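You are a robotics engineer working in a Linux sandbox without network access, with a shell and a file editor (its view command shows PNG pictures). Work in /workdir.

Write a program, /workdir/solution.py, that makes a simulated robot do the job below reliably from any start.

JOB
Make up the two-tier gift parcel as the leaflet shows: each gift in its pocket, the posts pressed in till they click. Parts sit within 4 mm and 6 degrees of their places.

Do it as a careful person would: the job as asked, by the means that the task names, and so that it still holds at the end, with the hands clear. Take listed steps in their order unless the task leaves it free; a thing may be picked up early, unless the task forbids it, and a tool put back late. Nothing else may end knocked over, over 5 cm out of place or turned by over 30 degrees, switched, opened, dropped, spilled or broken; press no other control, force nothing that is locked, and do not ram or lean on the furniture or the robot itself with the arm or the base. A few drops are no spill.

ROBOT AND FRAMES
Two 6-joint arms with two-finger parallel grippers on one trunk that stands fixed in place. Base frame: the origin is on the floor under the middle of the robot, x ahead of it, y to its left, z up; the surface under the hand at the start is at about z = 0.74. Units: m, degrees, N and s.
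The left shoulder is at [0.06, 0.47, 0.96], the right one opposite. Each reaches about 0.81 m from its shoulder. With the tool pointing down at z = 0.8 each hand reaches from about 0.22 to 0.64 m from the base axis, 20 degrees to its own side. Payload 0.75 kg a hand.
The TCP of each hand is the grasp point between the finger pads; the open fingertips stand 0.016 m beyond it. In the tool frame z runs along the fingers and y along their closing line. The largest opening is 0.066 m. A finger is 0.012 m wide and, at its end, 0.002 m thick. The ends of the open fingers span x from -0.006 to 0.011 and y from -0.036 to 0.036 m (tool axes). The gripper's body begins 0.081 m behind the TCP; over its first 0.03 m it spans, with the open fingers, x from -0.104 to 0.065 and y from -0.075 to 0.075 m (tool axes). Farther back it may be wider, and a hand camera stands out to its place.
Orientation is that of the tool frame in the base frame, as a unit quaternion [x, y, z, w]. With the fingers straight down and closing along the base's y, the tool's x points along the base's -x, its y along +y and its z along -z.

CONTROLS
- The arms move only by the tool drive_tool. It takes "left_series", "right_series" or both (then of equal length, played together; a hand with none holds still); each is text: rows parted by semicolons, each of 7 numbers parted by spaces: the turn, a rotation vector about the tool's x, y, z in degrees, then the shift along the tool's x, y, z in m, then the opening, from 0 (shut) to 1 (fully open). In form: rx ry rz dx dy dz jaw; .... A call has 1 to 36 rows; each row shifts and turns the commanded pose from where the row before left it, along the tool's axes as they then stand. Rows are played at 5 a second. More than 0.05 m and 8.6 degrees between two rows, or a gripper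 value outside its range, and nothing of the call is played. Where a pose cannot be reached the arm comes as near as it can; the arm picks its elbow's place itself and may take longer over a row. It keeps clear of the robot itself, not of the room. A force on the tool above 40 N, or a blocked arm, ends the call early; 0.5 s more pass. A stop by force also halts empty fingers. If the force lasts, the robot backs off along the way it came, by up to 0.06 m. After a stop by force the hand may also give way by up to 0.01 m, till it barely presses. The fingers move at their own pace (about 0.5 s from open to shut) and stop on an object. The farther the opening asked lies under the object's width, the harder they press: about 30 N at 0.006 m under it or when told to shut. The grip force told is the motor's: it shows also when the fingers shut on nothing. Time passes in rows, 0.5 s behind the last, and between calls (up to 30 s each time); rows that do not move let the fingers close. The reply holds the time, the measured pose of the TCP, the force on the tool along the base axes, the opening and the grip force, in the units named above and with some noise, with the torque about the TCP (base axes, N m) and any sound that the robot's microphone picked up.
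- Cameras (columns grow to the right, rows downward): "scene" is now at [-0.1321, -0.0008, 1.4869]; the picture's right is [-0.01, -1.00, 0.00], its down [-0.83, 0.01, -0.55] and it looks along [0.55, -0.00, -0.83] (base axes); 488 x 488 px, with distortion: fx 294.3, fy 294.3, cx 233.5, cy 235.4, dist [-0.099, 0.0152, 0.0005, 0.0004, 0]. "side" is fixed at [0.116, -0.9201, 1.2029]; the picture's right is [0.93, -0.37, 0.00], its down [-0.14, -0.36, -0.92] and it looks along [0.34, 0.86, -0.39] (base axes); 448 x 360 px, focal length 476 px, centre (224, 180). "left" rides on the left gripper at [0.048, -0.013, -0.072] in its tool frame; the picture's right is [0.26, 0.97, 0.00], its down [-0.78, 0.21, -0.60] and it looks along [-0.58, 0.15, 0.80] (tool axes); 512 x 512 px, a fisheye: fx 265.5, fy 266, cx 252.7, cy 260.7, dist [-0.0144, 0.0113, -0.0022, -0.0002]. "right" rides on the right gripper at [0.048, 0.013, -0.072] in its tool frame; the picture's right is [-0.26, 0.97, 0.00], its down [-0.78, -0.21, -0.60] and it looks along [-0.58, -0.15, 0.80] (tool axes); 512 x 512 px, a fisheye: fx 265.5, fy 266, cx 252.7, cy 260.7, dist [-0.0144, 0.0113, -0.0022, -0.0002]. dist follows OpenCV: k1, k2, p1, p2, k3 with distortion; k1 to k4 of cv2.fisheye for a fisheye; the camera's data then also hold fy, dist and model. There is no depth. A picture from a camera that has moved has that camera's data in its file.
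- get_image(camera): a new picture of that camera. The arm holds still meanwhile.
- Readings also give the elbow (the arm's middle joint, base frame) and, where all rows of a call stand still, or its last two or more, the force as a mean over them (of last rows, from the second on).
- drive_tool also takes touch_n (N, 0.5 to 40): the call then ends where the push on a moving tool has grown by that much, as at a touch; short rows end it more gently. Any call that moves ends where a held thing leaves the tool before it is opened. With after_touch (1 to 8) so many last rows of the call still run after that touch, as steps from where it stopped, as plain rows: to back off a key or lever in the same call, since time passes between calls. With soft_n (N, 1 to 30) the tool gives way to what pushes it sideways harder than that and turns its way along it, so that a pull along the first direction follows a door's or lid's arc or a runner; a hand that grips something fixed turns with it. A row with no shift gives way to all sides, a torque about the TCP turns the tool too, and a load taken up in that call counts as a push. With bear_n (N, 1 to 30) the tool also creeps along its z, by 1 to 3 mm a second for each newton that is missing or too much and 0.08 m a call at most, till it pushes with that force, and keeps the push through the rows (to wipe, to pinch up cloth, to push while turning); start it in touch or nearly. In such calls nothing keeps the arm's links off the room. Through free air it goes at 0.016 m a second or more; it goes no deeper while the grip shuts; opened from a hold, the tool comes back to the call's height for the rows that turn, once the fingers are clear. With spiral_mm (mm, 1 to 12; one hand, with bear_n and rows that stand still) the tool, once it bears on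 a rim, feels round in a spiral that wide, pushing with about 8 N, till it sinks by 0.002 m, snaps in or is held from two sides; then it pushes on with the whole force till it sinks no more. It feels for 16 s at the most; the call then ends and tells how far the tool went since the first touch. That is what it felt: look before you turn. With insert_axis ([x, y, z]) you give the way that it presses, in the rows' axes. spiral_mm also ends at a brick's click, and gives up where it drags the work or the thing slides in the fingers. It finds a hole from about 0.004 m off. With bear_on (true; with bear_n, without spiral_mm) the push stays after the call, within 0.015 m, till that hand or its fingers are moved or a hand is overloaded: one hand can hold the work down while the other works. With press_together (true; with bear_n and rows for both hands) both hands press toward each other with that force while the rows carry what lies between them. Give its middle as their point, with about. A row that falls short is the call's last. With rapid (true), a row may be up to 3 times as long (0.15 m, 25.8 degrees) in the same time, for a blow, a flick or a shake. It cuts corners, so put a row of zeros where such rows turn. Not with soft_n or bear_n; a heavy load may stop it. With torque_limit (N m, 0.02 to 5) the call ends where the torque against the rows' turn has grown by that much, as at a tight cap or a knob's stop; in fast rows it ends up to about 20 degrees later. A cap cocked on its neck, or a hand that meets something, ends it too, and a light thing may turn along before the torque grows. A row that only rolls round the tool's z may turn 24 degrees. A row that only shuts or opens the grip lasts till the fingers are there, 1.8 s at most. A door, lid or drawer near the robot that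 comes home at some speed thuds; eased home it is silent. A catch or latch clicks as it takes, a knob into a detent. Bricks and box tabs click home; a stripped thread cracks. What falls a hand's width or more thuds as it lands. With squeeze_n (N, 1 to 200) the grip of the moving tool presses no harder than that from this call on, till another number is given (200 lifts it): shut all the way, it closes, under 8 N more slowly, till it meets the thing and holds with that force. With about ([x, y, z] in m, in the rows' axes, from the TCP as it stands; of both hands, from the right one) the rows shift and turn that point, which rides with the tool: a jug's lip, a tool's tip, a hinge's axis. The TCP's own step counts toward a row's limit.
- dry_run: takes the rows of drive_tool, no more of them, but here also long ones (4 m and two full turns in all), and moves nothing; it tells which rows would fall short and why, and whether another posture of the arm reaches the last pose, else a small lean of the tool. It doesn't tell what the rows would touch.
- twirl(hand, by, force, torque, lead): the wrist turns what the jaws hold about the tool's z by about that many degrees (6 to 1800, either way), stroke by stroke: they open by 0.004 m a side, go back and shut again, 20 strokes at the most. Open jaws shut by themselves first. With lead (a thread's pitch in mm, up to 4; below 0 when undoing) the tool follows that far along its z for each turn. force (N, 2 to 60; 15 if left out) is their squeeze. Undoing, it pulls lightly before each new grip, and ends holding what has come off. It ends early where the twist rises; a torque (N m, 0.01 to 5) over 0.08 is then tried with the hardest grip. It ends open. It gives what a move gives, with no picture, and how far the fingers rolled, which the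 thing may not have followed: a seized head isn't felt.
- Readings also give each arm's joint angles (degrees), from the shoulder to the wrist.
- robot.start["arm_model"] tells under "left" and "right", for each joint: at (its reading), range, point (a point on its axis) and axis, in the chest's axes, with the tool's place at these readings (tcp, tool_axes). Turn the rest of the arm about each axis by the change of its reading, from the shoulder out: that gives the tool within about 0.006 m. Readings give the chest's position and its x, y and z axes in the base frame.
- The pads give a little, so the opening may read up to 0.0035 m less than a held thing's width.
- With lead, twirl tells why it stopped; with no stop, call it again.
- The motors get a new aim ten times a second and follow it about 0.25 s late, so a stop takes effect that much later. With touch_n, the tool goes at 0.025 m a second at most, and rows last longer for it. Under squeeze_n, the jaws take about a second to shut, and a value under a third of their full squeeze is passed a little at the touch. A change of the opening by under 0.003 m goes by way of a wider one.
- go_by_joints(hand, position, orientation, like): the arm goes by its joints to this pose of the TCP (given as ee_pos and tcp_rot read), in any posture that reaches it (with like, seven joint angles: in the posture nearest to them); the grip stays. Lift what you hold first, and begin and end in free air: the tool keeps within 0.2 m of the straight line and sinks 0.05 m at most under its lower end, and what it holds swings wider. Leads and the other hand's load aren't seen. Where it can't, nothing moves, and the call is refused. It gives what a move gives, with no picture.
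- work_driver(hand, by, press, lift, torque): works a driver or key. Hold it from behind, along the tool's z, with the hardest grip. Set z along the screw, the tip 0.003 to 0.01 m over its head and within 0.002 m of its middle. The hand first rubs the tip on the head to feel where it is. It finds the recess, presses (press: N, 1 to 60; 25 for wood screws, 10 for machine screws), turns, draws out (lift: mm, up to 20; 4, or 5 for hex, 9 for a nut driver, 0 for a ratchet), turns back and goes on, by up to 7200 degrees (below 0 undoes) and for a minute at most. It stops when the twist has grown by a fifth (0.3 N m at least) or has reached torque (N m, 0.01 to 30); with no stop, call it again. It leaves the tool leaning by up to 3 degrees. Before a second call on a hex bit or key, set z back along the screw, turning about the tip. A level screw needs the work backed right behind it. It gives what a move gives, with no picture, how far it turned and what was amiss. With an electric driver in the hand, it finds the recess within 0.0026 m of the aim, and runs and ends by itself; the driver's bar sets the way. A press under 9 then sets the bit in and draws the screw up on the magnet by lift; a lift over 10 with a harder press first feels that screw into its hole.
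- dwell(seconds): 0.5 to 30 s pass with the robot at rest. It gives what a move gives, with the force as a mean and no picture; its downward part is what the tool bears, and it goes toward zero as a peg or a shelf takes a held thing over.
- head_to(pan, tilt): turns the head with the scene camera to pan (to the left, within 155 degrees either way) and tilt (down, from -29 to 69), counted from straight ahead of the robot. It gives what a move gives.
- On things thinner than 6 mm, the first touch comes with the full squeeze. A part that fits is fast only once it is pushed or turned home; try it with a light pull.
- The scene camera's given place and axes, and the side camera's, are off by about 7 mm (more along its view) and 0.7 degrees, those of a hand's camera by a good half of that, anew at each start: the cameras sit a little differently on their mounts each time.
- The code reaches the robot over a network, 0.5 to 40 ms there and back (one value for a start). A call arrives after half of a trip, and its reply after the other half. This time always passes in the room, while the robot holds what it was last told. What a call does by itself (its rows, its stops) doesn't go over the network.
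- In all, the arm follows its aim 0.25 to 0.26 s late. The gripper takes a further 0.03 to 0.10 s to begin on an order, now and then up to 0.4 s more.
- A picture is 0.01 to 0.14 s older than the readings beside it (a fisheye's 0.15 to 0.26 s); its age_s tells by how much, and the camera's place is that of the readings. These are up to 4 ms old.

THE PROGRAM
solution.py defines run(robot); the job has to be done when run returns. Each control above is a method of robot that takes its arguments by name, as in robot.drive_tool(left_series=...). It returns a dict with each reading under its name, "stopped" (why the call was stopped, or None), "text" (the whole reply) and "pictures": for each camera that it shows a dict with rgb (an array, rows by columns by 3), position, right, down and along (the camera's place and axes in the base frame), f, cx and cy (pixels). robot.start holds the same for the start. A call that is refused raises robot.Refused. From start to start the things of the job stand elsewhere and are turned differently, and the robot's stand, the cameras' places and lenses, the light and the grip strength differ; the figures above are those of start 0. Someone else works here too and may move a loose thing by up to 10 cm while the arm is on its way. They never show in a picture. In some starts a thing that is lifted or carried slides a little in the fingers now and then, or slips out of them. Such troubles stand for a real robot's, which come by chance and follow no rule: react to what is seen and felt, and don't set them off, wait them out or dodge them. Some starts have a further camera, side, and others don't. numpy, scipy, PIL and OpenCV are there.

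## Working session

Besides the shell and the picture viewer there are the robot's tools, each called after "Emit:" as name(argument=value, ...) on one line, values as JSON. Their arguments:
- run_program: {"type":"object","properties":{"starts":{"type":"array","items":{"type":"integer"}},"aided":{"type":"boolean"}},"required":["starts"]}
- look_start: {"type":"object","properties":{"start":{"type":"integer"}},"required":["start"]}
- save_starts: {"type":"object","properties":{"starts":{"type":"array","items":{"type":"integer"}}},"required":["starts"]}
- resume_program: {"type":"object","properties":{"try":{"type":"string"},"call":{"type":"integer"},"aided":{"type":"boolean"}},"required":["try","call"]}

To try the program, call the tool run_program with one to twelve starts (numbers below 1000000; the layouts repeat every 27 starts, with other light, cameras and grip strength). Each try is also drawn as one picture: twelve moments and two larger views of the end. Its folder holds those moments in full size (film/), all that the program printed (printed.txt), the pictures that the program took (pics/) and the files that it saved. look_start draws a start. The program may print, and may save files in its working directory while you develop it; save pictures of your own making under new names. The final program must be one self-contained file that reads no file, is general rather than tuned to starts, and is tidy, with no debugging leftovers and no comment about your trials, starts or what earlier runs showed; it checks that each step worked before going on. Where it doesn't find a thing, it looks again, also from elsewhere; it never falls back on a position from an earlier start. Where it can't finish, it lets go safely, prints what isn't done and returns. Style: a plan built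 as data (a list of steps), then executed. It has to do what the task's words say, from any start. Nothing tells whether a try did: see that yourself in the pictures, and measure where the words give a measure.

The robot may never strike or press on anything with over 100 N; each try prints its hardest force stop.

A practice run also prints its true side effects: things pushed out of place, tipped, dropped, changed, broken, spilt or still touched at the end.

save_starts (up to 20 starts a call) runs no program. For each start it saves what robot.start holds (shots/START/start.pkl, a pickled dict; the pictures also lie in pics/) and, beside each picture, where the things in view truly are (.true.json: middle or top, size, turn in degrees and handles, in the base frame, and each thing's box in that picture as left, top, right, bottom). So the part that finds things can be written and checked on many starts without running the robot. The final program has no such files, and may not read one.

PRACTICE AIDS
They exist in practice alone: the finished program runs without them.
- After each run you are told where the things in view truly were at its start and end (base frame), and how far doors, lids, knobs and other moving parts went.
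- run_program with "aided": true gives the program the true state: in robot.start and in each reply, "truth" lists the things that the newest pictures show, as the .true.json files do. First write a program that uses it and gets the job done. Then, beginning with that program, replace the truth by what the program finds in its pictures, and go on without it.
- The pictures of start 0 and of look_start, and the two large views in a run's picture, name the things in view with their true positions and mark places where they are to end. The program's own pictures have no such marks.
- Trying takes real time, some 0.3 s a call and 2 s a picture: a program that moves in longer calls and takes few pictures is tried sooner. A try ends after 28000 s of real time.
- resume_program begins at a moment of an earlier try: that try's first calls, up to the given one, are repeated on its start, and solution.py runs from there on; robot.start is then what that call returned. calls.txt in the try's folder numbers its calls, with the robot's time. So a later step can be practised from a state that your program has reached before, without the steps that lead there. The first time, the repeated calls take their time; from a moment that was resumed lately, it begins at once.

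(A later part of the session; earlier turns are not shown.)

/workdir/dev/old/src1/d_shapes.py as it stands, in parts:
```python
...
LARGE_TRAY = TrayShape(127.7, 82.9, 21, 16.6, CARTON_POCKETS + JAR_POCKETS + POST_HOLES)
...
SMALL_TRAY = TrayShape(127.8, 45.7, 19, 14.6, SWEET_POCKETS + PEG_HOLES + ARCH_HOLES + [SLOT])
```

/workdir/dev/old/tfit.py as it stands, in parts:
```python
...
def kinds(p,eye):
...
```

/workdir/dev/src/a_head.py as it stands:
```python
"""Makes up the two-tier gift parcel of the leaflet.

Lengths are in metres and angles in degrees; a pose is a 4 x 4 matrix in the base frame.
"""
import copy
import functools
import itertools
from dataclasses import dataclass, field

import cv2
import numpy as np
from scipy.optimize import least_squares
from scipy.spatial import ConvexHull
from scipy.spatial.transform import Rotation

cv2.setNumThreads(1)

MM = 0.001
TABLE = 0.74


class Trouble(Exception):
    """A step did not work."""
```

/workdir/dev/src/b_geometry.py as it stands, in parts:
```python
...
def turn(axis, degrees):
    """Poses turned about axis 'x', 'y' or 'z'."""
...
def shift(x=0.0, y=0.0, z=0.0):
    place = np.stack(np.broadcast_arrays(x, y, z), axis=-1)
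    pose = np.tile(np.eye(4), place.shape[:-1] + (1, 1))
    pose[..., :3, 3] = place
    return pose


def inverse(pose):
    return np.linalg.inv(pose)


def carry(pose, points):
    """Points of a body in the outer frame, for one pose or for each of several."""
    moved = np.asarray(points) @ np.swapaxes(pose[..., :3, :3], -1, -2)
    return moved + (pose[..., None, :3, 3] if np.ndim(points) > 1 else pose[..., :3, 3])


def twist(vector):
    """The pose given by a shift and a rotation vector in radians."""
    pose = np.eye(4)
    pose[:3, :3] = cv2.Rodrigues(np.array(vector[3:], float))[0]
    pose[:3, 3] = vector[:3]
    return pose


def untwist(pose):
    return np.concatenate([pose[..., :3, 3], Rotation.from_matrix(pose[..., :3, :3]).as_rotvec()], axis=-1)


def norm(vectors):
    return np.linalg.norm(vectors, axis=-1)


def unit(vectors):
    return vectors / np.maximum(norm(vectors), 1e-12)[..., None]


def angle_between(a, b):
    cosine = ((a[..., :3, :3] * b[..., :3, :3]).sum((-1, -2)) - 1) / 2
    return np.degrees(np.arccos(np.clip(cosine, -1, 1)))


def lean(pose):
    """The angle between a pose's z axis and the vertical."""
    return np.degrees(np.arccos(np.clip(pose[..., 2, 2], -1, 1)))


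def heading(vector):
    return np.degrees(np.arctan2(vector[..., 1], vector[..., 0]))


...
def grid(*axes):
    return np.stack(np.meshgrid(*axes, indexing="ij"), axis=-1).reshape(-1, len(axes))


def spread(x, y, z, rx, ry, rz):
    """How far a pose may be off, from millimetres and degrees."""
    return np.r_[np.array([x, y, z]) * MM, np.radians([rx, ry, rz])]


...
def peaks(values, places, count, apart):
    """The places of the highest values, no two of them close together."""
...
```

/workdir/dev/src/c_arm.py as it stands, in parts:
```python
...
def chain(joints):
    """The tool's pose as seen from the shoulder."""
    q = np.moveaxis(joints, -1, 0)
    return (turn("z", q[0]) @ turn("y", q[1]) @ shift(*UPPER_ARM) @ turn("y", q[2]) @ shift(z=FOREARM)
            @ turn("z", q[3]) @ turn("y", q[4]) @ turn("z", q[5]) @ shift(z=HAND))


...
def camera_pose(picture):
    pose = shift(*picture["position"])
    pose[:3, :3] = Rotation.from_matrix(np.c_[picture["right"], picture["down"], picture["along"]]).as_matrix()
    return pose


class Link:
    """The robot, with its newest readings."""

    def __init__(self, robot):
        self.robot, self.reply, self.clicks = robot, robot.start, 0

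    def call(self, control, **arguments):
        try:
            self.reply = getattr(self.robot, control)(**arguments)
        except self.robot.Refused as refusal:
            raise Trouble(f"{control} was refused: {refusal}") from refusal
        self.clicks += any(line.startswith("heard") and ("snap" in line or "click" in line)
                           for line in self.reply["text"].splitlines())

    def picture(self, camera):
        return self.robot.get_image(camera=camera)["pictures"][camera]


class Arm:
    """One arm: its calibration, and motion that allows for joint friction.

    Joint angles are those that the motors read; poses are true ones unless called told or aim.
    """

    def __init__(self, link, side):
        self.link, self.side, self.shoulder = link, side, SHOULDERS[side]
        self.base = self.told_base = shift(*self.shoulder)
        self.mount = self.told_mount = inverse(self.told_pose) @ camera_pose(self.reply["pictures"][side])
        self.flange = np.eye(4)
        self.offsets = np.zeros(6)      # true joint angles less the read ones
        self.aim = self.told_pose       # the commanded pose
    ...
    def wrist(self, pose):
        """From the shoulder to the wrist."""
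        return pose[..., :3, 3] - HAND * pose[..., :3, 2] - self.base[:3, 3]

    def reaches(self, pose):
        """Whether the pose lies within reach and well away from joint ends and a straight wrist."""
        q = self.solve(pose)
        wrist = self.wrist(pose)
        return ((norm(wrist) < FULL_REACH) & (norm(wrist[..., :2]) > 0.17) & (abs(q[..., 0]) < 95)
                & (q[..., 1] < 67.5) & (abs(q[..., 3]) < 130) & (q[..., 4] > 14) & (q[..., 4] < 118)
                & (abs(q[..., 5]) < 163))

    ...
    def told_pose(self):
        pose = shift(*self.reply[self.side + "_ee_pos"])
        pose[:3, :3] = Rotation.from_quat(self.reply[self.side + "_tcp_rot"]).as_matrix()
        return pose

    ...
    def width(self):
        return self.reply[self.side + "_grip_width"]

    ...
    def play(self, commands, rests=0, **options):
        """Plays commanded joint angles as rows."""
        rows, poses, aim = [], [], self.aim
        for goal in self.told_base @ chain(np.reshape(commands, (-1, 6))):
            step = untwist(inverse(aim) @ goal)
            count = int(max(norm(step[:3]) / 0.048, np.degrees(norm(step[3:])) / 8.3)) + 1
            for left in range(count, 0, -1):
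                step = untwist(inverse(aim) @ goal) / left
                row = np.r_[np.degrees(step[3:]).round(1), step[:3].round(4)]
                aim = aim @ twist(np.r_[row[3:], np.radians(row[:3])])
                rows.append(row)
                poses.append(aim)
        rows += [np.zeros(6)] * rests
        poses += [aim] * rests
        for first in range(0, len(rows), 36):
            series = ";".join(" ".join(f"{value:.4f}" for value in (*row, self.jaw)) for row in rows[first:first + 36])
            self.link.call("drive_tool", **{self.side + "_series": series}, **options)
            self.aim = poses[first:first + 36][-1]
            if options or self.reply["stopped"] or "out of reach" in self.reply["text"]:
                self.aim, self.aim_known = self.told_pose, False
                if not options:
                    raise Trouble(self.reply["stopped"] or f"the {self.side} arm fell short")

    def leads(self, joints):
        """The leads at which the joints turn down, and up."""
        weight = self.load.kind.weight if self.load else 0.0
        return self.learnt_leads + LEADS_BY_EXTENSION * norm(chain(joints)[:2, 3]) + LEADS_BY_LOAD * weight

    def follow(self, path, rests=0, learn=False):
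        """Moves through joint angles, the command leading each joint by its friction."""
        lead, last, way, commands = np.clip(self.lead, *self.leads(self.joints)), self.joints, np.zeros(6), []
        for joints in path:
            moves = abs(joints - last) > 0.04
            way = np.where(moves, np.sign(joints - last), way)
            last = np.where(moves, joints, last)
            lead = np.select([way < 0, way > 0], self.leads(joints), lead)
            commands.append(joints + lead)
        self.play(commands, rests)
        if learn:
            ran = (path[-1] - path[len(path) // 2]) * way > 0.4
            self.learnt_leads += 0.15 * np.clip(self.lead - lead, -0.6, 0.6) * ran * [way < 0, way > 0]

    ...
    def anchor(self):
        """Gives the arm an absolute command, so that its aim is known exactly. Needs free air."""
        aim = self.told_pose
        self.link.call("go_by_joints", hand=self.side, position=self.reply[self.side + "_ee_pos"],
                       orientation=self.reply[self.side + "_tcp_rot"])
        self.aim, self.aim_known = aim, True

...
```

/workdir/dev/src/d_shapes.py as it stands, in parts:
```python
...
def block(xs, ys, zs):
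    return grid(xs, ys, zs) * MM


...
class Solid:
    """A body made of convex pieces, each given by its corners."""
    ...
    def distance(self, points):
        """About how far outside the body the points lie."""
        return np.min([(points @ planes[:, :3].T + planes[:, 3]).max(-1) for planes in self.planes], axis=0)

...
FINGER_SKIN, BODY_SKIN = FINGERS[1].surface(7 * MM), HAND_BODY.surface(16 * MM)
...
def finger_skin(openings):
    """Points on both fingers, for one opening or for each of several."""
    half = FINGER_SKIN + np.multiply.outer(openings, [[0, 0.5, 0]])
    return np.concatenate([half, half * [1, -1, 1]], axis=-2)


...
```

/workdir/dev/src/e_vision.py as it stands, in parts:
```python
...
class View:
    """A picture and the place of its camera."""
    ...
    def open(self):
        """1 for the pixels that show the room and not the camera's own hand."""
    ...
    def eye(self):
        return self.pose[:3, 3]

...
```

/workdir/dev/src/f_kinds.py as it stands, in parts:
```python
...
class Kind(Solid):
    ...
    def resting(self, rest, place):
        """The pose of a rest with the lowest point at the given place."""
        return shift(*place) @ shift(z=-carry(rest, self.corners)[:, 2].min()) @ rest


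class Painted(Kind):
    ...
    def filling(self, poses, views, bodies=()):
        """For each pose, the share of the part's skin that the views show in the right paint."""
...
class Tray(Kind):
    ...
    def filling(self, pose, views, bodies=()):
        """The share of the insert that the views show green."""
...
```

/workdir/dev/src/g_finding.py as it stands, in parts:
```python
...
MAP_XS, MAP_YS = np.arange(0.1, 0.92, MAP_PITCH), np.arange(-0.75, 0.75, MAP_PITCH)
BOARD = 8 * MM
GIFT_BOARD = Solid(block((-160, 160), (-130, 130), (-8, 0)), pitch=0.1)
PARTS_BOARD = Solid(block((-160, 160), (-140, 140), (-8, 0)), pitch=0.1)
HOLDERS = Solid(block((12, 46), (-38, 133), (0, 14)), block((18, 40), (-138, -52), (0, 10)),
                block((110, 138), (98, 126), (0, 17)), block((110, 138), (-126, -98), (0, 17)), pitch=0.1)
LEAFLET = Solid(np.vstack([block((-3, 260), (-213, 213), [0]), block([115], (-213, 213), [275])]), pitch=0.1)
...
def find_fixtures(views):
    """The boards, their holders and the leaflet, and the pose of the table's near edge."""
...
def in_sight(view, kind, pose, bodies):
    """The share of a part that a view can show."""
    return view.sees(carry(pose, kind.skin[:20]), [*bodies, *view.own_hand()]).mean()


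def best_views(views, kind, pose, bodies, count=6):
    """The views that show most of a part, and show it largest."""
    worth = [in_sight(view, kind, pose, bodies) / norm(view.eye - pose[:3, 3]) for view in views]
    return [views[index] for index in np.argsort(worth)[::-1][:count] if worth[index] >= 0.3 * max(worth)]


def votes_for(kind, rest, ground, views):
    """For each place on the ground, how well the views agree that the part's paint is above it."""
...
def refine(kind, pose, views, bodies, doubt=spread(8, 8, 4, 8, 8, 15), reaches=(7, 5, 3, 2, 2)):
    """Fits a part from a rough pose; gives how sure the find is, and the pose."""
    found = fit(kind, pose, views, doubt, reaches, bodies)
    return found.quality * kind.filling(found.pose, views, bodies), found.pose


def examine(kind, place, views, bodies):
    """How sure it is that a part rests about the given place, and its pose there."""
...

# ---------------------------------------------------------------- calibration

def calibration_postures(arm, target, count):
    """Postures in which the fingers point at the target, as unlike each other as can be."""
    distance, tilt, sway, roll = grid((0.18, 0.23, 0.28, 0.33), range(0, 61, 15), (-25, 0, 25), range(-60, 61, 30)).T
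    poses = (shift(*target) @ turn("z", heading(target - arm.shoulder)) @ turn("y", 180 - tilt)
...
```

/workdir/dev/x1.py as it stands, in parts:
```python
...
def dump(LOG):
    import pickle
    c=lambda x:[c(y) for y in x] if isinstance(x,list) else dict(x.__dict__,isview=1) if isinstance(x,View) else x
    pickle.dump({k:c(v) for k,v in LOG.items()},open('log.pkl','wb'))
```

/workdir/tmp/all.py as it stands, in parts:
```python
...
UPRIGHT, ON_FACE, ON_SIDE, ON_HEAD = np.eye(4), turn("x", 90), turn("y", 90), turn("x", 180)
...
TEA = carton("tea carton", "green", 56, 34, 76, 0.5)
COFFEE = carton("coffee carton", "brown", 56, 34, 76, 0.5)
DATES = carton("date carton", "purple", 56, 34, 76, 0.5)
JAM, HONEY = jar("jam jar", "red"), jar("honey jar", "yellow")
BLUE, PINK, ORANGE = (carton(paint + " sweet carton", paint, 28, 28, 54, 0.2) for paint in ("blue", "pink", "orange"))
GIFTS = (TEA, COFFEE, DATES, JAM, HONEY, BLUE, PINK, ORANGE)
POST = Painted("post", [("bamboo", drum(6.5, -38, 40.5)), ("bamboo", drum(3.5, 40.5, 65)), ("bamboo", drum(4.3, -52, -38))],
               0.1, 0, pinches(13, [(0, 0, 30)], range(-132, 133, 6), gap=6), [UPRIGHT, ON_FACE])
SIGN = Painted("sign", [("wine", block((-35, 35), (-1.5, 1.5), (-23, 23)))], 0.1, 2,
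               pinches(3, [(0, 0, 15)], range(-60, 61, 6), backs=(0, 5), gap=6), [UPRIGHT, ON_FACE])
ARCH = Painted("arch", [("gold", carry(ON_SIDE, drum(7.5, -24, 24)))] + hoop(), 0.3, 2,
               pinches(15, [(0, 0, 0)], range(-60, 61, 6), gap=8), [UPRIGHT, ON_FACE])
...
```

View /workdir/tmp/m.png

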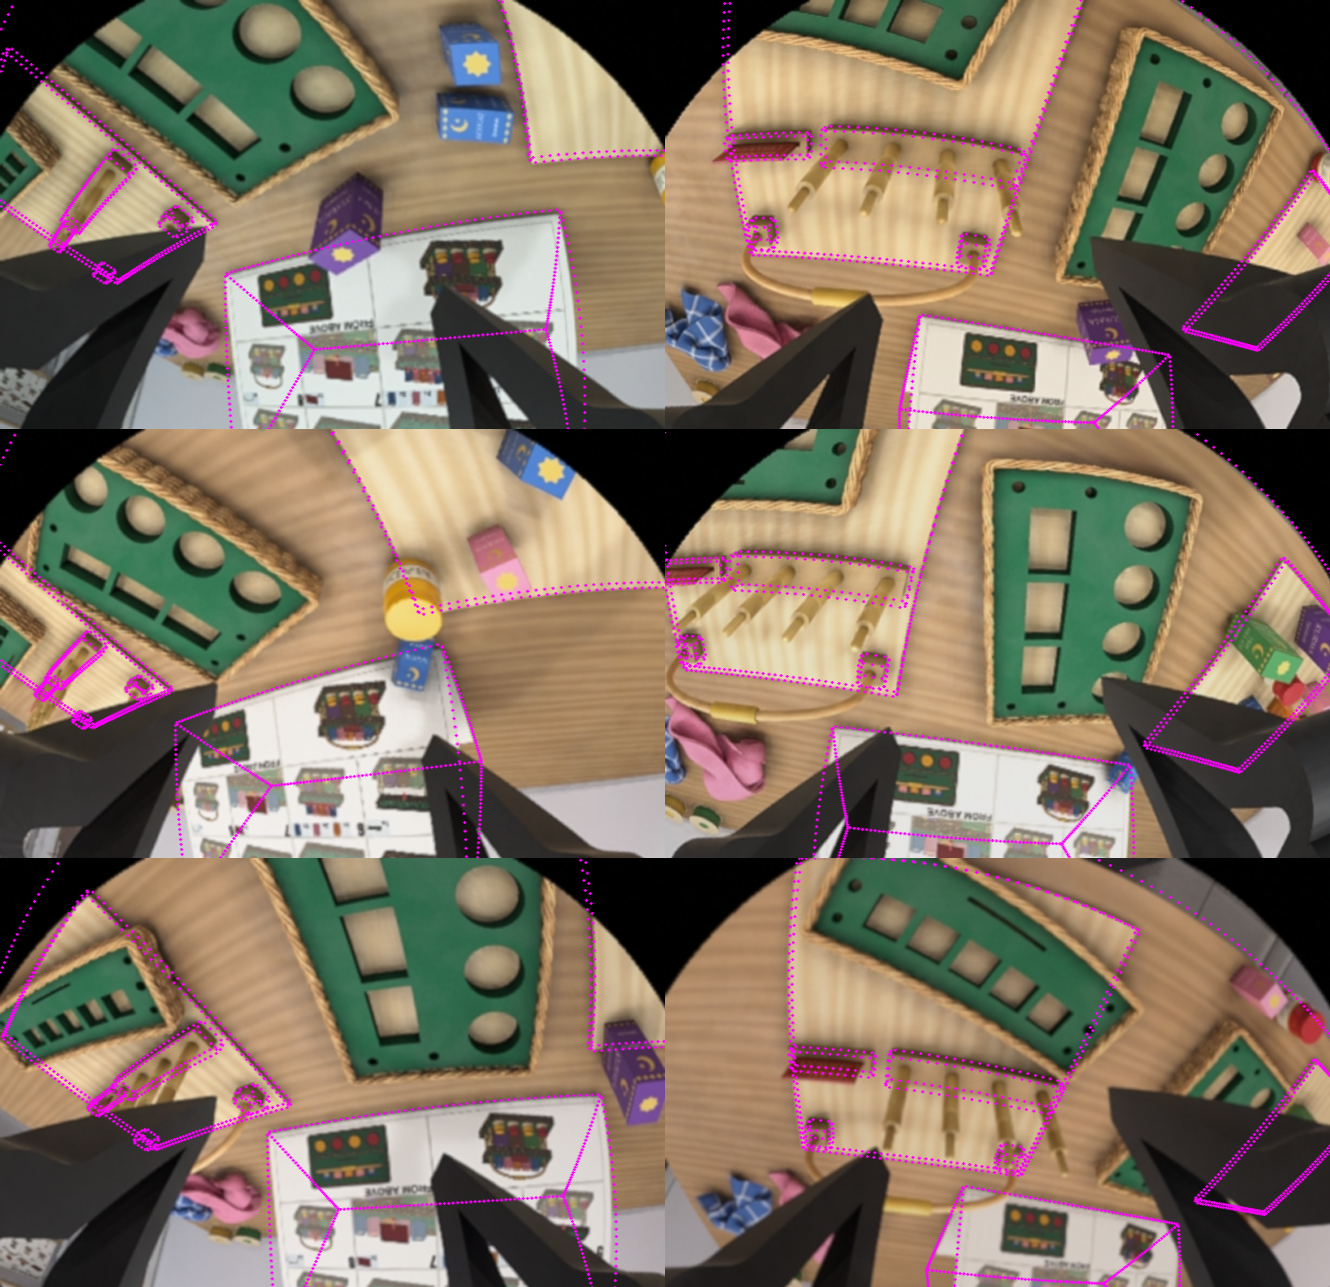

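```bash
cd /workdir/dev
python3 - <<'E'
s=open('src/g_finding.py').read()
s=s.replace('''HOLDERS = Solid(block((12, 46), (-38, 133), (0, 14)), block((18, 40), (-138, -52), (0, 10)),
                block((110, 138), (98, 126), (0, 17)), block((110, 138), (-126, -98), (0, 17)), pitch=0.1)''','''HOLDERS = Solid(block((9, 42), (-38, 133), (0, 14)), block((15, 36), (-138, -52), (0, 10)),
                block((107, 134), (98, 126), (0, 17)), block((107, 134), (-126, -98), (0, 17)), pitch=0.1)''')
s=s.replace('''# ---------------------------------------------------------------- calibration
''','''# ---------------------------------------------------------------- calibration

BLIND_HEIGHT, BLIND_REACH = 0.93, 0.68      # where the hands keep till they know what stands on the table

''')
open('src/g_finding.py','w').write(s)
E
mv src/d_shapes.py src/c_shapes.py; rm src/c_arm.py
cat > src/d_arm.py <<'E'

# ---------------------------------------------------------------- arms

UPPER_ARM = np.array([0.06, 0.0, 0.3])
FOREARM = 0.3
HAND = 0.2
FULL_REACH = 0.599
OPENING = 0.066
JOINT_RANGES = np.array([[-95, -60, 0, -130, 13, -163], [95, 67.5, 150, 130, 118, 163]])
# By how much the command must lead each joint to keep it turning down (first row) or up, and
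# what each metre of the arm's extension and each newton of load add to that.
LEADS = np.array([[-0.12, -0.7, -0.9, -0.22, -0.38, -0.3], [0.12, 0.35, 0.1, 0.22, 0.35, 0.3]])
LEADS_BY_EXTENSION = np.array([[0, -3.6, 0, 0, 0, 0], [0, -1.15, 0, 0, 0, 0]])
LEADS_BY_LOAD = np.array([[0, -0.26, -0.07, 0, 0, 0], [0, -0.08, -0.05, 0, 0, 0]])
SHOULDERS = {"left": np.array([0.06, 0.47, 0.96]), "right": np.array([0.06, -0.47, 0.96])}
PARKED = {"left": np.array([5.0, -20, 105, 0, 90, 0]), "right": np.array([-5.0, -20, 105, 0, 90, 0])}
TOUCH = 5.0     # newtons: a push that the joints' friction cannot feign


def chain(joints):
    """The tool's pose as seen from the shoulder."""
    q = np.moveaxis(joints, -1, 0)
    return (turn("z", q[0]) @ turn("y", q[1]) @ shift(*UPPER_ARM) @ turn("y", q[2]) @ shift(z=FOREARM)
            @ turn("z", q[3]) @ turn("y", q[4]) @ turn("z", q[5]) @ shift(z=HAND))


def unchain(pose):
    wrist, upper = pose[..., :3, 3] - HAND * pose[..., :3, 2], norm(UPPER_ARM)
    crook = np.arctan2(UPPER_ARM[0], UPPER_ARM[2])
    bend = np.arccos(np.clip((norm(wrist) ** 2 - upper ** 2 - FOREARM ** 2) / (2 * upper * FOREARM), -1, 1))
    rise = np.arctan2(norm(wrist[..., :2]), wrist[..., 2])
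    rise = rise - np.arctan2(FOREARM * np.sin(bend), upper + FOREARM * np.cos(bend))
    q1, q2, q3 = heading(wrist), np.degrees(rise - crook), np.degrees(bend + crook)
    hand = turn("y", -q2 - q3) @ turn("z", -q1) @ pose
    roll = np.degrees(np.arctan2(hand[..., 2, 1], -hand[..., 2, 0]))
    return np.stack([q1, q2, q3, heading(hand[..., :3, 2]), lean(hand), roll], axis=-1)


def camera_pose(picture):
    pose = shift(*picture["position"])
    pose[:3, :3] = Rotation.from_matrix(np.c_[picture["right"], picture["down"], picture["along"]]).as_matrix()
    return pose


class Link:
    """The robot, with its newest readings."""

    def __init__(self, robot):
        self.robot, self.reply, self.clicks = robot, robot.start, 0

    def call(self, control, **arguments):
        try:
            self.reply = getattr(self.robot, control)(**arguments)
        except self.robot.Refused as refusal:
            raise Trouble(f"{control} was refused: {refusal}") from refusal
        self.clicks += any(line.startswith("heard") and ("snap" in line or "click" in line)
                           for line in self.reply["text"].splitlines())

    def picture(self, camera):
        return self.robot.get_image(camera=camera)["pictures"][camera]


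class Arm:
    """One arm: its calibration, and motion that allows for joint friction.

    Joint angles are those that the motors read; poses are true ones unless called told or aim.
    """

    def __init__(self, link, side):
        self.link, self.side, self.shoulder = link, side, SHOULDERS[side]
        self.base = self.told_base = shift(*self.shoulder)
        self.mount = self.told_mount = inverse(self.told_pose) @ camera_pose(self.reply["pictures"][side])
        self.flange = np.eye(4)
        self.offsets = np.zeros(6)      # true joint angles less the read ones
        self.aim = self.told_pose       # the commanded pose
        self.aim_known = False
        self.jaw = 1.0
        self.load = None                # the part in the hand
        self.learnt_leads = LEADS.copy()

    def forward(self, joints):
        return self.base @ chain(joints + self.offsets) @ self.flange

    def solve(self, pose):
        return unchain(inverse(self.base) @ pose @ inverse(self.flange)) - self.offsets

    def told_joints(self, pose):
        return unchain(inverse(self.told_base) @ pose)

    def wrist(self, pose):
        """From the shoulder to the wrist."""
        return carry(pose @ inverse(self.flange), [0, 0, -HAND]) - self.base[:3, 3]

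    def reaches(self, pose):
        """Whether the pose lies within reach and well away from joint ends and a straight wrist."""
        joints, wrist = self.solve(pose), self.wrist(pose)
        return ((norm(wrist) < FULL_REACH) & (norm(wrist[..., :2]) > 0.17)
                & (joints == np.clip(joints, *JOINT_RANGES)).all(-1))

    def nearest(self, pose):
        """Joint angles for a pose, drawn in toward the shoulder as far as it lies out of reach."""
        wrist = self.wrist(pose)
        excess = np.maximum(norm(wrist[..., :2]) - np.sqrt(FULL_REACH ** 2 - wrist[..., 2] ** 2), 0)
        return np.clip(self.solve(shift(*(-unit(wrist[..., :2]).T * excess)) @ pose), *JOINT_RANGES)

    def strain(self, poses):
        """How awkward the poses are for the arm."""
        q = self.solve(poses).T
        return (0.7 * ((180 - lean(poses)) / 50) ** 2 + np.maximum(norm(self.wrist(poses)) - 0.585, 0) / 0.012
                + 0.3 * (q[3] / 90) ** 2 + 0.3 * (q[5] / 160) ** 4
                + np.maximum(22 - q[4], 0) / 12 + np.maximum(q[4] - 112, 0) / 10 + np.maximum(q[1] - 64, 0) / 6)

    def skin(self, joints, opening):
        """Points on the hand, the forearm and the load."""
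        poses = self.forward(joints)
        load = [carry(self.load.local, self.load.kind.shell)] if self.load else []
        forearm = self.base @ chain(joints * [1, 1, 1, 0, 0, 0]) @ shift(z=-HAND)
        return np.concatenate([carry(poses, np.vstack([BODY_SKIN, finger_skin(opening), *load])),
                               carry(forearm, block([45], (-35, 0, 35), range(-300, 1, 30)))], axis=-2)

    @property
    def reply(self):
        return self.link.reply

    @property
    def told_pose(self):
        pose = shift(*self.reply[self.side + "_ee_pos"])
        pose[:3, :3] = Rotation.from_quat(self.reply[self.side + "_tcp_rot"]).as_matrix()
        return pose

    @property
    def joints(self):
        return self.told_joints(self.told_pose)

    @property
    def pose(self):
        return self.forward(self.joints)

    @property
    def lead(self):
        return self.told_joints(self.aim) - self.joints

    @property
    def width(self):
        return self.reply[self.side + "_grip_width"]

    @property
    def push(self):
        return self.reply[self.side + "_force"][2]

    def play(self, commands, rests=0, **options):
        """Plays commanded joint angles as rows."""
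        rows, poses, aim = [], [], self.aim
        for goal in self.told_base @ chain(np.reshape(commands, (-1, 6))):
            step = untwist(inverse(aim) @ goal)
            count = int(max(norm(step[:3]) / 0.048, np.degrees(norm(step[3:])) / 8.3)) + 1
            for left in range(count, 0, -1):
                step = untwist(inverse(aim) @ goal) / left
                row = np.r_[np.degrees(step[3:]).round(1), step[:3].round(4)]
                aim = aim @ twist(np.r_[row[3:], np.radians(row[:3])])
                rows.append(row)
                poses.append(aim)
        rows += [np.zeros(6)] * rests
        poses += [aim] * rests
        for start in range(0, len(rows), 36):
            series = ";".join(" ".join(f"{value:.4f}" for value in (*row, self.jaw)) for row in rows[start:start + 36])
            self.link.call("drive_tool", **{self.side + "_series": series}, **options)
            self.aim = poses[start:start + 36][-1]
            if options or self.reply["stopped"] or "out of reach" in self.reply["text"]:
                self.aim, self.aim_known = self.told_pose, False
                if not options:
                    raise Trouble(self.reply["stopped"] or f"the {self.side} arm fell short")

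    def leads(self, joints):
        """The leads at which the joints turn down, and up."""
        weight = self.load.kind.weight if self.load else 0.0
        return self.learnt_leads + LEADS_BY_EXTENSION * norm(chain(joints)[:2, 3]) + LEADS_BY_LOAD * weight

    def follow(self, path, rests=0, learn=False):
        """Moves through joint angles, the command leading each joint by its friction."""
        lead, last, way, commands = np.clip(self.lead, *self.leads(self.joints)), self.joints, np.zeros(6), []
        for joints in path:
            moves = abs(joints - last) > 0.04
            way = np.where(moves, np.sign(joints - last), way)
            last = np.where(moves, joints, last)
            lead = np.select([way < 0, way > 0], self.leads(joints), lead)
            commands.append(joints + lead)
        self.play(commands, rests)
        if learn:
            ran = (path[-1] - path[len(path) // 2]) * way > 0.4
            self.learnt_leads += 0.15 * np.clip(self.lead - lead, -0.6, 0.6) * ran * [way < 0, way > 0]

    def slide(self, *goals, step=10 * MM, swivel=4.0, rests=0, learn=False):
        """Moves the tool along straight lines, by at most a step and a swivel in each row."""
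        poses = [self.pose]
        for goal in goals:
            count = max(norm(goal[:3, 3] - poses[-1][:3, 3]) / step, angle_between(goal, poses[-1]) / swivel)
            poses += list(between(poses[-1], goal, int(count) + 1))
        self.follow(self.nearest(np.array(poses[1:])), rests, learn)

    def land(self, goal, depth, push=TOUCH):
        """Lowers the load to its goal, which lies a depth below a rim, till it meets the push.

        The shoulder lowers it, while the other joints trim the point at which it will meet the rim.
        Tells how far above the goal it has stopped.
        """
        corners = carry(goal, self.load.kind.corners) - goal[:3, 3]
        home = shift(z=corners[:, 2].min()) @ goal
        foot = self.load.local @ inverse(goal) @ home
        half_length = norm(corners[:, :2]).max() if self.load.kind.turns else 0.0
        weights = np.array([1, 1, 0, 0.01, 0.01, half_length]) / (0.1 * MM)
        reluctance = np.diag([3.0, 1.0, 6.0, 2.5, 1.0, 1.0])
        entry = self.nearest(shift(z=depth) @ home @ inverse(foot))
        entry[1] -= np.degrees(12 * MM / norm((home[:3, 3] - self.shoulder)[:2]))
        if self.load.pose[2, 3] > goal[2, 3] + depth + 12 * MM:
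            self.follow(np.linspace(self.joints, entry, 6)[1:])
        patience = 8
        for _ in range(50):
            feet = self.forward(self.joints + np.r_[np.zeros((1, 6)), 0.1 * np.eye(6)]) @ foot
            errors = np.c_[feet[:, :3, 3] - home[:3, 3], untwist(feet @ inverse(home))[:, 3:]]
            error, slopes = errors[0], (errors[1:] - errors[0]).T / 0.1
            height, arc = error[2] - depth, slopes[:, 1] / slopes[2, 1]
            astray = error - arc * max(height, 0)
            trace('   land h%.1f'%(height*1e3),astray[:2]*1e3,np.degrees(astray[3:]),'F',self.reply[self.side+'_force'],self.lead[1:3])  #D
            if error[2] < -8 * MM or (self.push > push - self.load.kind.weight and height < 8 * MM):
                break
            wait = depth > 0 and 0 < height < 3.5 * MM and norm(astray * weights) > 5.5 and patience > 0
            patience -= wait
            step = 0.0 if wait else 2 * MM if height > -3 * MM else 3 * MM
            weighted = (slopes - np.outer(arc, slopes[2])).T * weights
            wanted = -0.6 * astray if height > -3 * MM else arc * step - 0.15 * astray
            change = np.linalg.solve(weighted @ weighted.T + reluctance ** 2, weighted @ (wanted * weights))
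            change[1] = max(-(step + slopes[2] @ change) / slopes[2, 1], 0)
            self.play(self.told_joints(self.aim) + change)
        return error[2]

    def anchor(self):
        """Gives the arm an absolute command, so that its aim is known exactly. Needs free air."""
        if not self.aim_known:
            aim = self.told_pose
            self.link.call("go_by_joints", hand=self.side, position=self.reply[self.side + "_ee_pos"],
                           orientation=self.reply[self.side + "_tcp_rot"])
            self.aim, self.aim_known = aim, True

    def set_jaw(self, width, rests=2):
        self.jaw = float(np.clip(width / OPENING, 0, 1))
        self.play([], rests)

E
python3 - <<'E'
s=open('/workdir/dev/src/b_geometry.py').read()
s=s.replace('''def norm(vectors):''','''def between(start, goal, count):
    """Poses in even steps from the start to the goal."""
    change = untwist(inverse(start) @ goal)
    return np.array([start @ twist(change * step / count) for step in range(1, count + 1)])


def norm(vectors):''')
open('/workdir/dev/src/b_geometry.py','w').write(s)
E
cat > src/h_world.py <<'E'

# ---------------------------------------------------------------- what stands where

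SURE = 0.3      # a find that is surer than this is believed


@dataclass(eq=False)
class Seat:
    """A part's place in a tray."""
    kind: Kind
    tray: Tray
    local: np.ndarray       # the part's pose in the tray's frame
    depth: float            # how far it goes in
    clicks: bool = False


def seats(kinds, tray, hollows, depth=None, clicks=False):
    depth = depth or tray.depth
    return [Seat(kind, tray, shift(hollow.x * MM, hollow.y * MM, kind.foot - depth), depth, clicks)
            for kind, hollow in zip(kinds, hollows)]


@dataclass(eq=False)
class Part:
    kind: Kind
    local: np.ndarray       # the pose in the host's frame
    host: object = None     # the tray that it sits in, or the arm that holds it
    seat: Seat = None

    @property
    def pose(self):
        return self.host.pose @ self.local if self.host else self.local

    @pose.setter
    def pose(self, pose):
        self.local = inverse(self.host.pose) @ pose if self.host else pose

    def attach(self, host, seat=None):
        pose = self.pose
        self.host, self.seat = host, seat
        self.pose = pose


class Terrain:
    """The heights of bodies on the table, each grown by several margins."""

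    MARGINS = np.array([1.5, 4, 8, 16]) * MM
    CELL, CORNER, SHAPE = 2 * MM, np.array([0.0, -0.8]), np.array([500, 800])

    def __init__(self, fixed, movable=()):
        self.movable = list(movable)
        self.heights = np.tile(np.float32(TABLE + self.MARGINS), (*self.SHAPE, 1))
        self.owners = np.full(self.heights.shape, -1, np.int8)
        owned = [(-1, *body) for body in fixed] + [(index, part.kind, part.pose) for index, part in enumerate(movable)]
        for owner, solid, pose in owned:
            for corners, planes in zip(solid.pieces, solid.planes):
                self.add(owner, carry(pose, corners), planes @ inverse(pose))

    def add(self, owner, corners, planes):
        low, high = self.cells(np.array([corners.min(0) - 0.02, corners.max(0) + 0.02]))
        window = tuple(map(slice, low, high))
        places = np.dstack(np.mgrid[window]) * self.CELL + self.CORNER
        slopes = np.where(abs(planes[:, 2]) < 1e-6, 1e-6, planes[:, 2])
        limits = (self.MARGINS[:, None] - (places @ planes[:, :2].T + planes[:, 3])[:, :, None]) / slopes
        top, bottom = limits[..., slopes > 0].min(-1), limits[..., slopes < 0].max(-1)
        higher = (top > bottom) & (top > self.heights[window])
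        self.heights[window][higher], self.owners[window][higher] = top[higher], owner

    def cells(self, points):
        return np.clip(np.int32((points[..., :2] - self.CORNER) / self.CELL + 0.5), 0, self.SHAPE - 1)

    def under(self, points):
        """The height of what lies under the points."""
        return self.heights[(*np.moveaxis(self.cells(points), -1, 0), 0)] - self.MARGINS[0]

    def room(self, points):
        """How many of the margins each point keeps."""
        return (points[..., 2:] > self.heights[tuple(np.moveaxis(self.cells(points), -1, 0))]).sum(-1)

    def hits(self, points, margins):
        """For each set of points, which movable parts, and last whether any fixed body, are within the margins."""
        where = *np.moveaxis(self.cells(points), -1, 0), margins
        inside, hit = points[..., 2] < self.heights[where], np.zeros((len(points), len(self.movable) + 1), bool)
        hit[inside.nonzero()[0], self.owners[where][inside]] = True
        return hit


class World:
    """What is known to stand on the table."""

    def __init__(self):
        self.parts, self.fixtures, self.edge = [], {}, None

    def loose(self, kind):
        return [part for part in self.parts if part.kind is kind and not part.host]

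    def tray(self, kind):
        for part in self.parts:
            if part.kind is kind:
                return part
        raise Trouble(f"the {kind.name} is not found")

    def seated(self, seat):
        return any(part.seat is seat for part in self.parts)

    def bodies(self, but=()):
        return [(part.kind, part.pose) for part in self.parts if part not in but] + list(self.fixtures.items())

    def screens(self, but=()):
        """The bodies that can hide a part."""
        return [body for body in self.bodies(but) if body[0] not in (GIFT_BOARD, PARTS_BOARD)]

    def terrain(self, but=(), more=()):
        movable = [part for kind in GIFTS for part in self.loose(kind) if part not in but]
        return Terrain([*self.bodies([*but, *movable]), *more], movable)

    def inland(self, points):
        """How far the points lie from the table's near edge."""
        return carry(inverse(self.edge), points)[..., 0]

    def refit(self, part, views):
        """Fits a part anew where it is thought to be, and tells whether it is there."""
        screens = self.screens([part])
        views = best_views(views, part.kind, part.pose, screens)
        flat = isinstance(part.kind, Tray) or part.seat
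        sureness, pose = refine(part.kind, part.pose, views, screens,
                                spread(5, 5, 1.5, 1, 1, 3) if flat else spread(5, 5, 2, 4, 4, 8))
        trace('  refit',part.kind.name,len(views),'%.2f'%sureness,off(pose,part.pose)); shot(views[0],'refit %s %.2f'%(part.kind.name,sureness),(part.kind,pose),(part.kind,part.pose))  #D
        if sureness > SURE:
            part.pose = pose
        return sureness > SURE

    def missing(self, views):
        """The parts that the views show not to be where they were."""
        gone = []
        for part in self.parts:
            screens = self.screens([part])
            clear = [view for view in views if in_sight(view, part.kind, part.pose, screens) > 0.5]
            if clear and not isinstance(part.host, Arm) and part.kind.filling(part.pose, clear, screens) < 0.15:
                gone.append(part)
        return gone

    def seek(self, kinds, views):
        """Looks for one part of each of the kinds, and adds those that it finds."""
        ground = grid(MAP_XS[::2], MAP_YS[::2], [0.0])
        ground[:, 2] = Terrain([body for body in self.bodies() if body[0] is not HOLDERS]).under(ground)
        reach = np.min([norm((ground - shoulder)[:, :2]) for shoulder in SHOULDERS.values()], axis=0)
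        on_leaflet = Terrain([(LEAFLET, self.fixtures[LEAFLET])]).under(ground) > TABLE + 0.03
        ground, screens, finds = ground[(reach < 0.82) & (self.inland(ground) > 0) & ~on_leaflet], self.screens(), []
        for kind in dict.fromkeys(kinds):
            votes = np.max([votes_for(kind, rest, ground, views) for rest in kind.rests[:2]], axis=0)
            finds += [(*examine(kind, place, views, screens), kind)
                      for place in peaks(np.where(votes > 0.1, votes, -np.inf), ground, kinds.count(kind) + 3, 0.03)]
        for sureness, pose, kind in sorted(finds, key=first, reverse=True):
            if sureness > .1: trace('  find',kind.name,'%.2f'%sureness,pose[:3,3]*1e3,'lean %.0f'%lean(pose),'+' if sureness > SURE and kind in kinds and not self.taken(kind, pose) else '')  #D
            if sureness > SURE and kind in kinds and not self.taken(kind, pose):
                self.parts.append(Part(kind, pose))
                kinds.remove(kind)

    def taken(self, kind, pose):
        """Whether a known part fills much of the room that this one would need."""
        return any((part.kind.distance(carry(inverse(part.pose) @ pose, kind.skin)) < 0).mean() > 0.2
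                   for part in self.parts if not isinstance(part.kind, Tray))

E
cat > src/i_planning.py <<'E'

# ---------------------------------------------------------------- planning

MOVE_COST, ASIDE_COST = 3.0, 4.5
CRAMP_COSTS = np.array([0, 1.8, 0.5, 0.1, 0])     # by the margins that a finger keeps; the hand's body needs one more
LIFT = 30 * MM


@dataclass
class Move:
    """One carry of a part."""
    cost: float
    part: Part
    arm: Arm
    grasp: Grasp
    way: list               # poses of the part; the last is its goal
    blockers: list          # gifts that must be set aside first
    swept: np.ndarray       # points that the move needs free


def hand_costs(terrain, tools, openings):
    """How cramped the hand is at each pose, and what it would hit."""
    fingers = finger_skin(openings)
    points = carry(tools, np.concatenate([fingers, np.broadcast_to(BODY_SKIN, (len(tools), *BODY_SKIN.shape))], axis=1))
    is_body = np.int8(np.arange(points.shape[1]) >= fingers.shape[1])
    hits = terrain.hits(points, is_body)
    costs = CRAMP_COSTS[np.maximum(terrain.room(points) - is_body, 0)].max(1) + ASIDE_COST * hits.sum(1)
    return np.where(hits[:, -1], np.inf, costs), hits


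def hold_costs(arms, kind, pose, terrain):
    """The cost of holding a part at a pose: by arm, symmetry and grasp."""
    tools = pose @ kind.symmetries[:, None] @ np.array([grasp.pose for grasp in kind.grasps])
    openings = np.array([grasp.opening for grasp in kind.grasps])
    costs = np.full((len(arms), *tools.shape[:2]), np.inf)
    for index, arm in enumerate(arms):
        chosen = (tools[..., 2, 2] < -0.35) & (norm(arm.wrist(tools)) < FULL_REACH)
        chosen[chosen] = arm.reaches(tools[chosen]) & arm.reaches(shift(z=0.6 * LIFT) @ tools[chosen])
        costs[index][chosen] = arm.strain(tools[chosen]) + hand_costs(terrain, tools[chosen], openings[chosen.nonzero()[1]])[0]
    return costs


def free_spots(world, terrain, kind, keep_free):
    """Level, open places: some that suit each arm, and some that both arms reach."""
    places = np.c_[grid(*map(range, terrain.SHAPE)) * terrain.CELL + terrain.CORNER, np.zeros(terrain.SHAPE.prod())]
    places[:, 2] = terrain.under(places)
    heights = np.float32(places[:, 2]).reshape(terrain.SHAPE)
    empty = heights < TABLE + BOARD + 2 * MM
    empty[tuple(terrain.cells(keep_free).T)] = False
    even = cv2.morphologyEx(heights, cv2.MORPH_GRADIENT, np.ones((3, 3))) < 2 * MM
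    room, flat = (cv2.distanceTransform(np.uint8(mask), cv2.DIST_L2, 3).ravel() * terrain.CELL for mask in (empty, empty & even))
    suits = (flat > kind.radius) & (world.inland(places) > 0.06) & (abs(places[:, 1]) < 0.52)
    places, room = places[suits], np.minimum(room[suits], 0.12)
    left, right = (norm((places - shoulder)[:, :2]) for shoulder in SHOULDERS.values())
    return [spot for reach, count in ((left, 4), (right, 1), (np.maximum(left, right), 3))
            for spot in peaks(room - np.maximum(0.5 * (reach - 0.48), 0) - np.maximum(0.35 - reach, 0), places, count, 0.06)]


def plan_move(world, arms, part, goal, by_stages, keep_free=np.zeros((0, 3)), whim=0.0):
    """The first move of the cheapest way for a part to its goal, or with no goal to any free spot.

    By stages, the part may be set down on the way: to grasp it anew, stand it up or hand it over.
    """
    kind, terrain = part.kind, world.terrain([part])
    rests = [UPRIGHT] * (kind in GIFTS) + kind.rests[1:] * int(lean(part.pose) > 30)
    poses = [] if goal is None else [goal]
    for spot, rest in itertools.product(free_spots(world, terrain, kind, keep_free) if by_stages else [], rests):
        yaws = range(0, 360 // (kind.turns or 360), 15) if abs(rest[2, 2]) > 0.5 else range(0, 360, 30)
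        poses += [shift(*spot) @ turn("z", yaw) @ kind.resting(rest, (0, 0, 0)) for yaw in yaws]
    holds = np.array([hold_costs(arms, kind, pose, terrain) for pose in [*poses, part.pose]])
    costs = holds.min(2)
    extras = MOVE_COST + np.array([grasp.cost for grasp in kind.grasps]) + whim * np.random.rand(len(kind.grasps))
    ends = np.where(np.arange(len(costs)) < (len(poses) if goal is None else 1), 0.0, np.inf)
    to_go = ends
    for _ in range(4):
        onward = costs + to_go[:, None, None]
        totals = costs + extras + onward[:-1].min(0, initial=np.inf)
        to_go = np.minimum(ends, totals.min((1, 2)))
    if np.isinf(to_go[-1]):
        return None
    arm, index = np.unravel_index(totals[-1].argmin(), totals.shape[1:])
    stage, grasp = onward[:-1, arm, index].argmin(), kind.grasps[index]
    taken, set_down = kind.symmetries[holds[[-1, stage], arm, :, index].argmin(1)]
    tools = np.array([part.pose @ taken, poses[stage] @ set_down]) @ grasp.pose
    hits = hand_costs(terrain, tools, np.full(2, grasp.opening))[1].any(0)
    return Move(to_go[-1], part, arms[arm], replace(grasp, pose=taken @ grasp.pose), [poses[stage] @ set_down @ inverse(taken)],
                list(itertools.compress(terrain.movable, hits)), np.vstack(carry(tools, np.r_[BODY_SKIN, finger_skin(OPENING)])))


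def plan_site(world, arms, places):
    """The move that takes the large tray to where the arms best reach its places; None if it can stay.

    Places are pairs of an arm's side and a point in the tray's frame.
    """
    tray = world.tray(LARGE_TRAY)
    terrain, rim = world.terrain([tray]), LARGE_TRAY.points[LARGE_TRAY.points[:, 2] < MM - LARGE_TRAY.foot]
    gap = (world.fixtures[GIFT_BOARD][:3, 3] + world.fixtures[PARTS_BOARD][:3, 3]) / 2
    x, y, yaw = grid(np.arange(0.1, 0.22, 0.005), np.arange(-0.08, 0.08, 0.005), range(0, 360, 15)).T
    sites = shift(gap[0] - world.inland(gap) + x, gap[1] + y, tray.pose[2, 3]) @ turn("z", yaw)
    sites = sites[world.inland(carry(sites, LARGE_TRAY.corners)).min(1) > 12 * MM]
    sites = np.r_[[tray.pose], sites[~terrain.hits(carry(shift(z=12 * MM) @ sites, rim), 2)[:, -1]]]
    costs = angle_between(sites, tray.pose) / 45 + 2.0 * (np.arange(len(sites)) > 0)
    for side, point in places:
        costs += np.maximum(norm((carry(sites, point) - SHOULDERS[side])[:, :2]) - 0.6, 0) ** 3 / 0.07 ** 3
    best = None
    for index in np.argsort(costs)[:150]:
        for x, y in itertools.product((0, 0.5, 1), (0, -0.02, 0.02)):
            if costs[index] >= (best.cost if best else costs[0]):
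                return best
            via = (1 - x) * tray.pose[:3, 3] + x * sites[index][:3, 3] + [0, y, 0]
            way = [tray.pose, *(shift(*(via - pose[:3, 3])) @ pose for pose in (tray.pose, sites[index])), sites[index]]
            poses = shift(z=20 * MM) @ np.vstack([[tray.pose], *(between(a, b, 8) for a, b in zip(way, way[1:]))])
            swept = carry(poses, rim)
            hits = terrain.hits(swept, 2).any(0) | np.r_[terrain.hits(swept, 3).any(0)[:-1], False]
            cost = costs[index] + 2.0 * hits.sum() + 10 * abs(y)
            for arm in arms if not hits[-1] and cost < (best.cost if best else costs[0]) else ():
                for grasp in LARGE_TRAY.grasps:
                    tools = poses[::4] @ grasp.pose
                    total = cost + arm.strain(tools).max() if arm.reaches(tools).all() else np.inf
                    if total < (best.cost if best else costs[0]) and abs(np.diff(arm.solve(tools), axis=0)).max() < 120:
                        best = Move(total, tray, arm, grasp, way[1:], list(itertools.compress(terrain.movable, hits)), np.vstack(swept))
    return best

E
sed -i 's/from dataclasses import dataclass, field/from dataclasses import dataclass, replace/' src/a_head.py
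cat > h.py <<'E'

import pickle,sys,time,os
def _names():
    N={id(v):k for k,v in globals().items() if isinstance(v,(type,Solid)) and getattr(v,'__module__',None)==__name__ or k in('UPRIGHT','ON_FACE','ON_SIDE')}
    N.update({id(s):'SEATS[%d]'%i for i,s in enumerate(globals().get('SEATS',[]))}); return N
def save_state(obj,name):
    N=_names()
    class P(pickle.Pickler):
        def persistent_id(s,o): return 'LINK' if isinstance(o,Link) else N.get(id(o))
    P(open(name,'wb')).dump(obj)
def load_state(name,link=None):
    class U(pickle.Unpickler):
        def persistent_load(s,k): return link if k=='LINK' else eval(k,globals())
    return U(open(name,'rb')).load()
def quiet():
    sys.stdout=open('out.txt','w',buffering=1); np.set_printoptions(precision=1,suppress=True,linewidth=200)
def six(T): return untwist(T)*[1000,1000,1000,57.3,57.3,57.3]
def off(A,B): return np.r_[(A[:3,3]-B[:3,3])*1e3,six(A@inverse(B))[3:]].round(1)
def trace(*a): print(*a)
def shot(*a): pass
View.__getstate__=lambda s:{k:({} if k=='maps' else v) for k,v in s.__dict__.items() if k!='open'}
E
cat > w4.py <<'E'
from off import *
ALL=[TEA,COFFEE,DATES,JAM,JAM,HONEY,HONEY,BLUE,BLUE,PINK,PINK,ORANGE]+[POST]*4+[SIGN,ARCH]
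import off as O
for r in sys.argv[1:] or sorted(glob.glob('/workdir/runs/c??')):
    r=r[-3:]; L=load(r); V=L['left']+L['sleft']+L['right']+L['sright']; t0=time.time()
    W=World(); W.parts=[Part(k,T) for k,T in zip((LARGE_TRAY,SMALL_TRAY),L['trays'])]; W.fixtures,W.edge=find_fixtures(V)
    R=[]; O.trace=lambda *a:R.append(a)
    K=list(ALL); W.seek(K,V); k1=[k.name for k in K]
    if K: W.seek(K,V)
    o=[]
    for p in W.parts[2:]:
        t=min(L['truth'],key=lambda t:norm(p.pose[:2,3]-t['centre'][:2])); e=(p.pose[:3,3]-t['centre'])*1e3
        if p.kind not in(POST,ARCH) and (norm(e)>3.5 or abs(lean(p.pose)-t['tilt'])>4): o.append('%s/%s %s t%.0f/%d'%(p.kind.name,t['name'],e.round(),lean(p.pose),t['tilt']))
    print(r,'%.0fs'%(time.time()-t0),'miss',k1,[k.name for k in K],o)
    print('   low',[(a[1][:6],a[2]) for a in R if a[-1]=='+'][-6:],'rej',[(a[1][:6],a[2]) for a in R if a[-1]!='+' and min(norm(a[3]/1e3-p.pose[:3,3]) for p in W.parts)>.02][:5])
    save_state(W,f'/workdir/runs/{r}/world.pkl')
E
python3 w4.py c27 c29 c39 c40 > /tmp/a & python3 w4.py c46 c50 c52 c53; wait; cat /tmp/a
```

```text
c46 16s miss ['jam jar', 'jam jar'] ['jam jar', 'jam jar'] []
   low [('orange', '0.63'), ('pink s', '0.62'), ('blue s', '0.61'), ('post', '0.60'), ('honey ', '0.43'), ('honey ', '0.37')] rej [('blue s', '0.57'), ('blue s', '0.55'), ('pink s', '0.46'), ('pink s', '0.42'), ('blue s', '0.41')]
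c50 18s miss ['coffee carton', 'jam jar'] ['coffee carton', 'jam jar'] ['blue sweet carton/rattan arch [ 194. -285.  -33.] t93/0', 'pink sweet carton/sweet carton [-2.  0. -5.] t2/0']
   low [('pink s', '0.52'), ('honey ', '0.37'), ('pink s', '0.37'), ('arch', '0.35'), ('honey ', '0.31'), ('jam ja', '0.31')] rej [('blue s', '0.50'), ('blue s', '0.49'), ('blue s', '0.35'), ('pink s', '0.34'), ('pink s', '0.33')]
c52 19s miss ['jam jar', 'jam jar', 'honey jar', 'sign'] ['jam jar', 'jam jar', 'sign'] ['blue sweet carton/greeting sign [ 286. -191.   -3.] t94/0', 'pink sweet carton/rattan arch [183. -61. -33.] t85/0']
   low [('blue s', '0.56'), ('blue s', '0.51'), ('coffee', '0.42'), ('pink s', '0.38'), ('honey ', '0.37'), ('honey ', '0.34')] rej [('blue s', '0.42'), ('blue s', '0.42'), ('pink s', '0.32'), ('pink s', '0.30'), ('tea ca', '0.29')]
c53 16s miss ['jam jar', 'jam jar', 'sign'] ['jam jar', 'jam jar', 'sign'] ['pink sweet carton/rattan arch [ 235. -131.  -30.] t19/0']
   low [('orange', '0.62'), ('tea ca', '0.58'), ('blue s', '0.56'), ('pink s', '0.40'), ('honey ', '0.32'), ('honey ', '0.32')] rej [('blue s', '0.45'), ('blue s', '0.43'), ('pink s', '0.32'), ('blue s', '0.32'), ('tea ca', '0.32')]
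c27 17s miss ['coffee carton', 'jam jar', 'jam jar'] ['coffee carton', 'jam jar', 'jam jar'] ['tea carton/tea carton [-3.  1. -1.] t1/0', 'pink sweet carton/sweet carton [-4.  1. -0.] t2/0', 'pink sweet carton/rattan arch [202. -61. -33.] t97/0', 'orange sweet carton/sweet carton [-3.  0. -2.] t91/90']
   low [('pink s', '0.58'), ('honey ', '0.57'), ('arch', '0.56'), ('pink s', '0.52'), ('honey ', '0.41'), ('orange', '0.32')] rej [('blue s', '0.54'), ('blue s', '0.53'), ('pink s', '0.42'), ('pink s', '0.39'), ('pink s', '0.38')]
c29 17s miss ['jam jar', 'jam jar'] ['jam jar', 'jam jar'] ['pink sweet carton/sweet carton [ 3.  1. -2.] t1/0', 'blue sweet carton/greeting sign [ 303. -211.   -9.] t89/0']
   low [('blue s', '0.50'), ('blue s', '0.49'), ('honey ', '0.46'), ('orange', '0.38'), ('honey ', '0.37'), ('coffee', '0.35')] rej [('blue s', '0.44'), ('blue s', '0.41'), ('pink s', '0.40'), ('pink s', '0.40'), ('blue s', '0.32')]
c39 16s miss ['jam jar', 'jam jar'] ['jam jar', 'jam jar'] ['pink sweet carton/sweet carton [ 1.  1. -2.] t5/0', 'blue sweet carton/rattan arch [ 215. -300.  -41.] t84/0']
   low [('arch', '0.51'), ('blue s', '0.51'), ('honey ', '0.47'), ('blue s', '0.45'), ('honey ', '0.38'), ('coffee', '0.30')] rej [('blue s', '0.44'), ('pink s', '0.36'), ('pink s', '0.32'), ('jam ja', '0.25'), ('pink s', '0.25')]
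c40 15s miss ['coffee carton'] ['coffee carton'] ['blue sweet carton/sweet carton [ 3.  1. -3.] t90/90', 'pink sweet carton/rattan arch [183. -70. -41.] t173/0']
   low [('tea ca', '0.42'), ('pink s', '0.40'), ('honey ', '0.40'), ('jam ja', '0.36'), ('honey ', '0.35'), ('jam ja', '0.33')] rej [('blue s', '0.42'), ('pink s', '0.35'), ('pink s', '0.30'), ('date c', '0.23'), ('date c', '0.22')]
```

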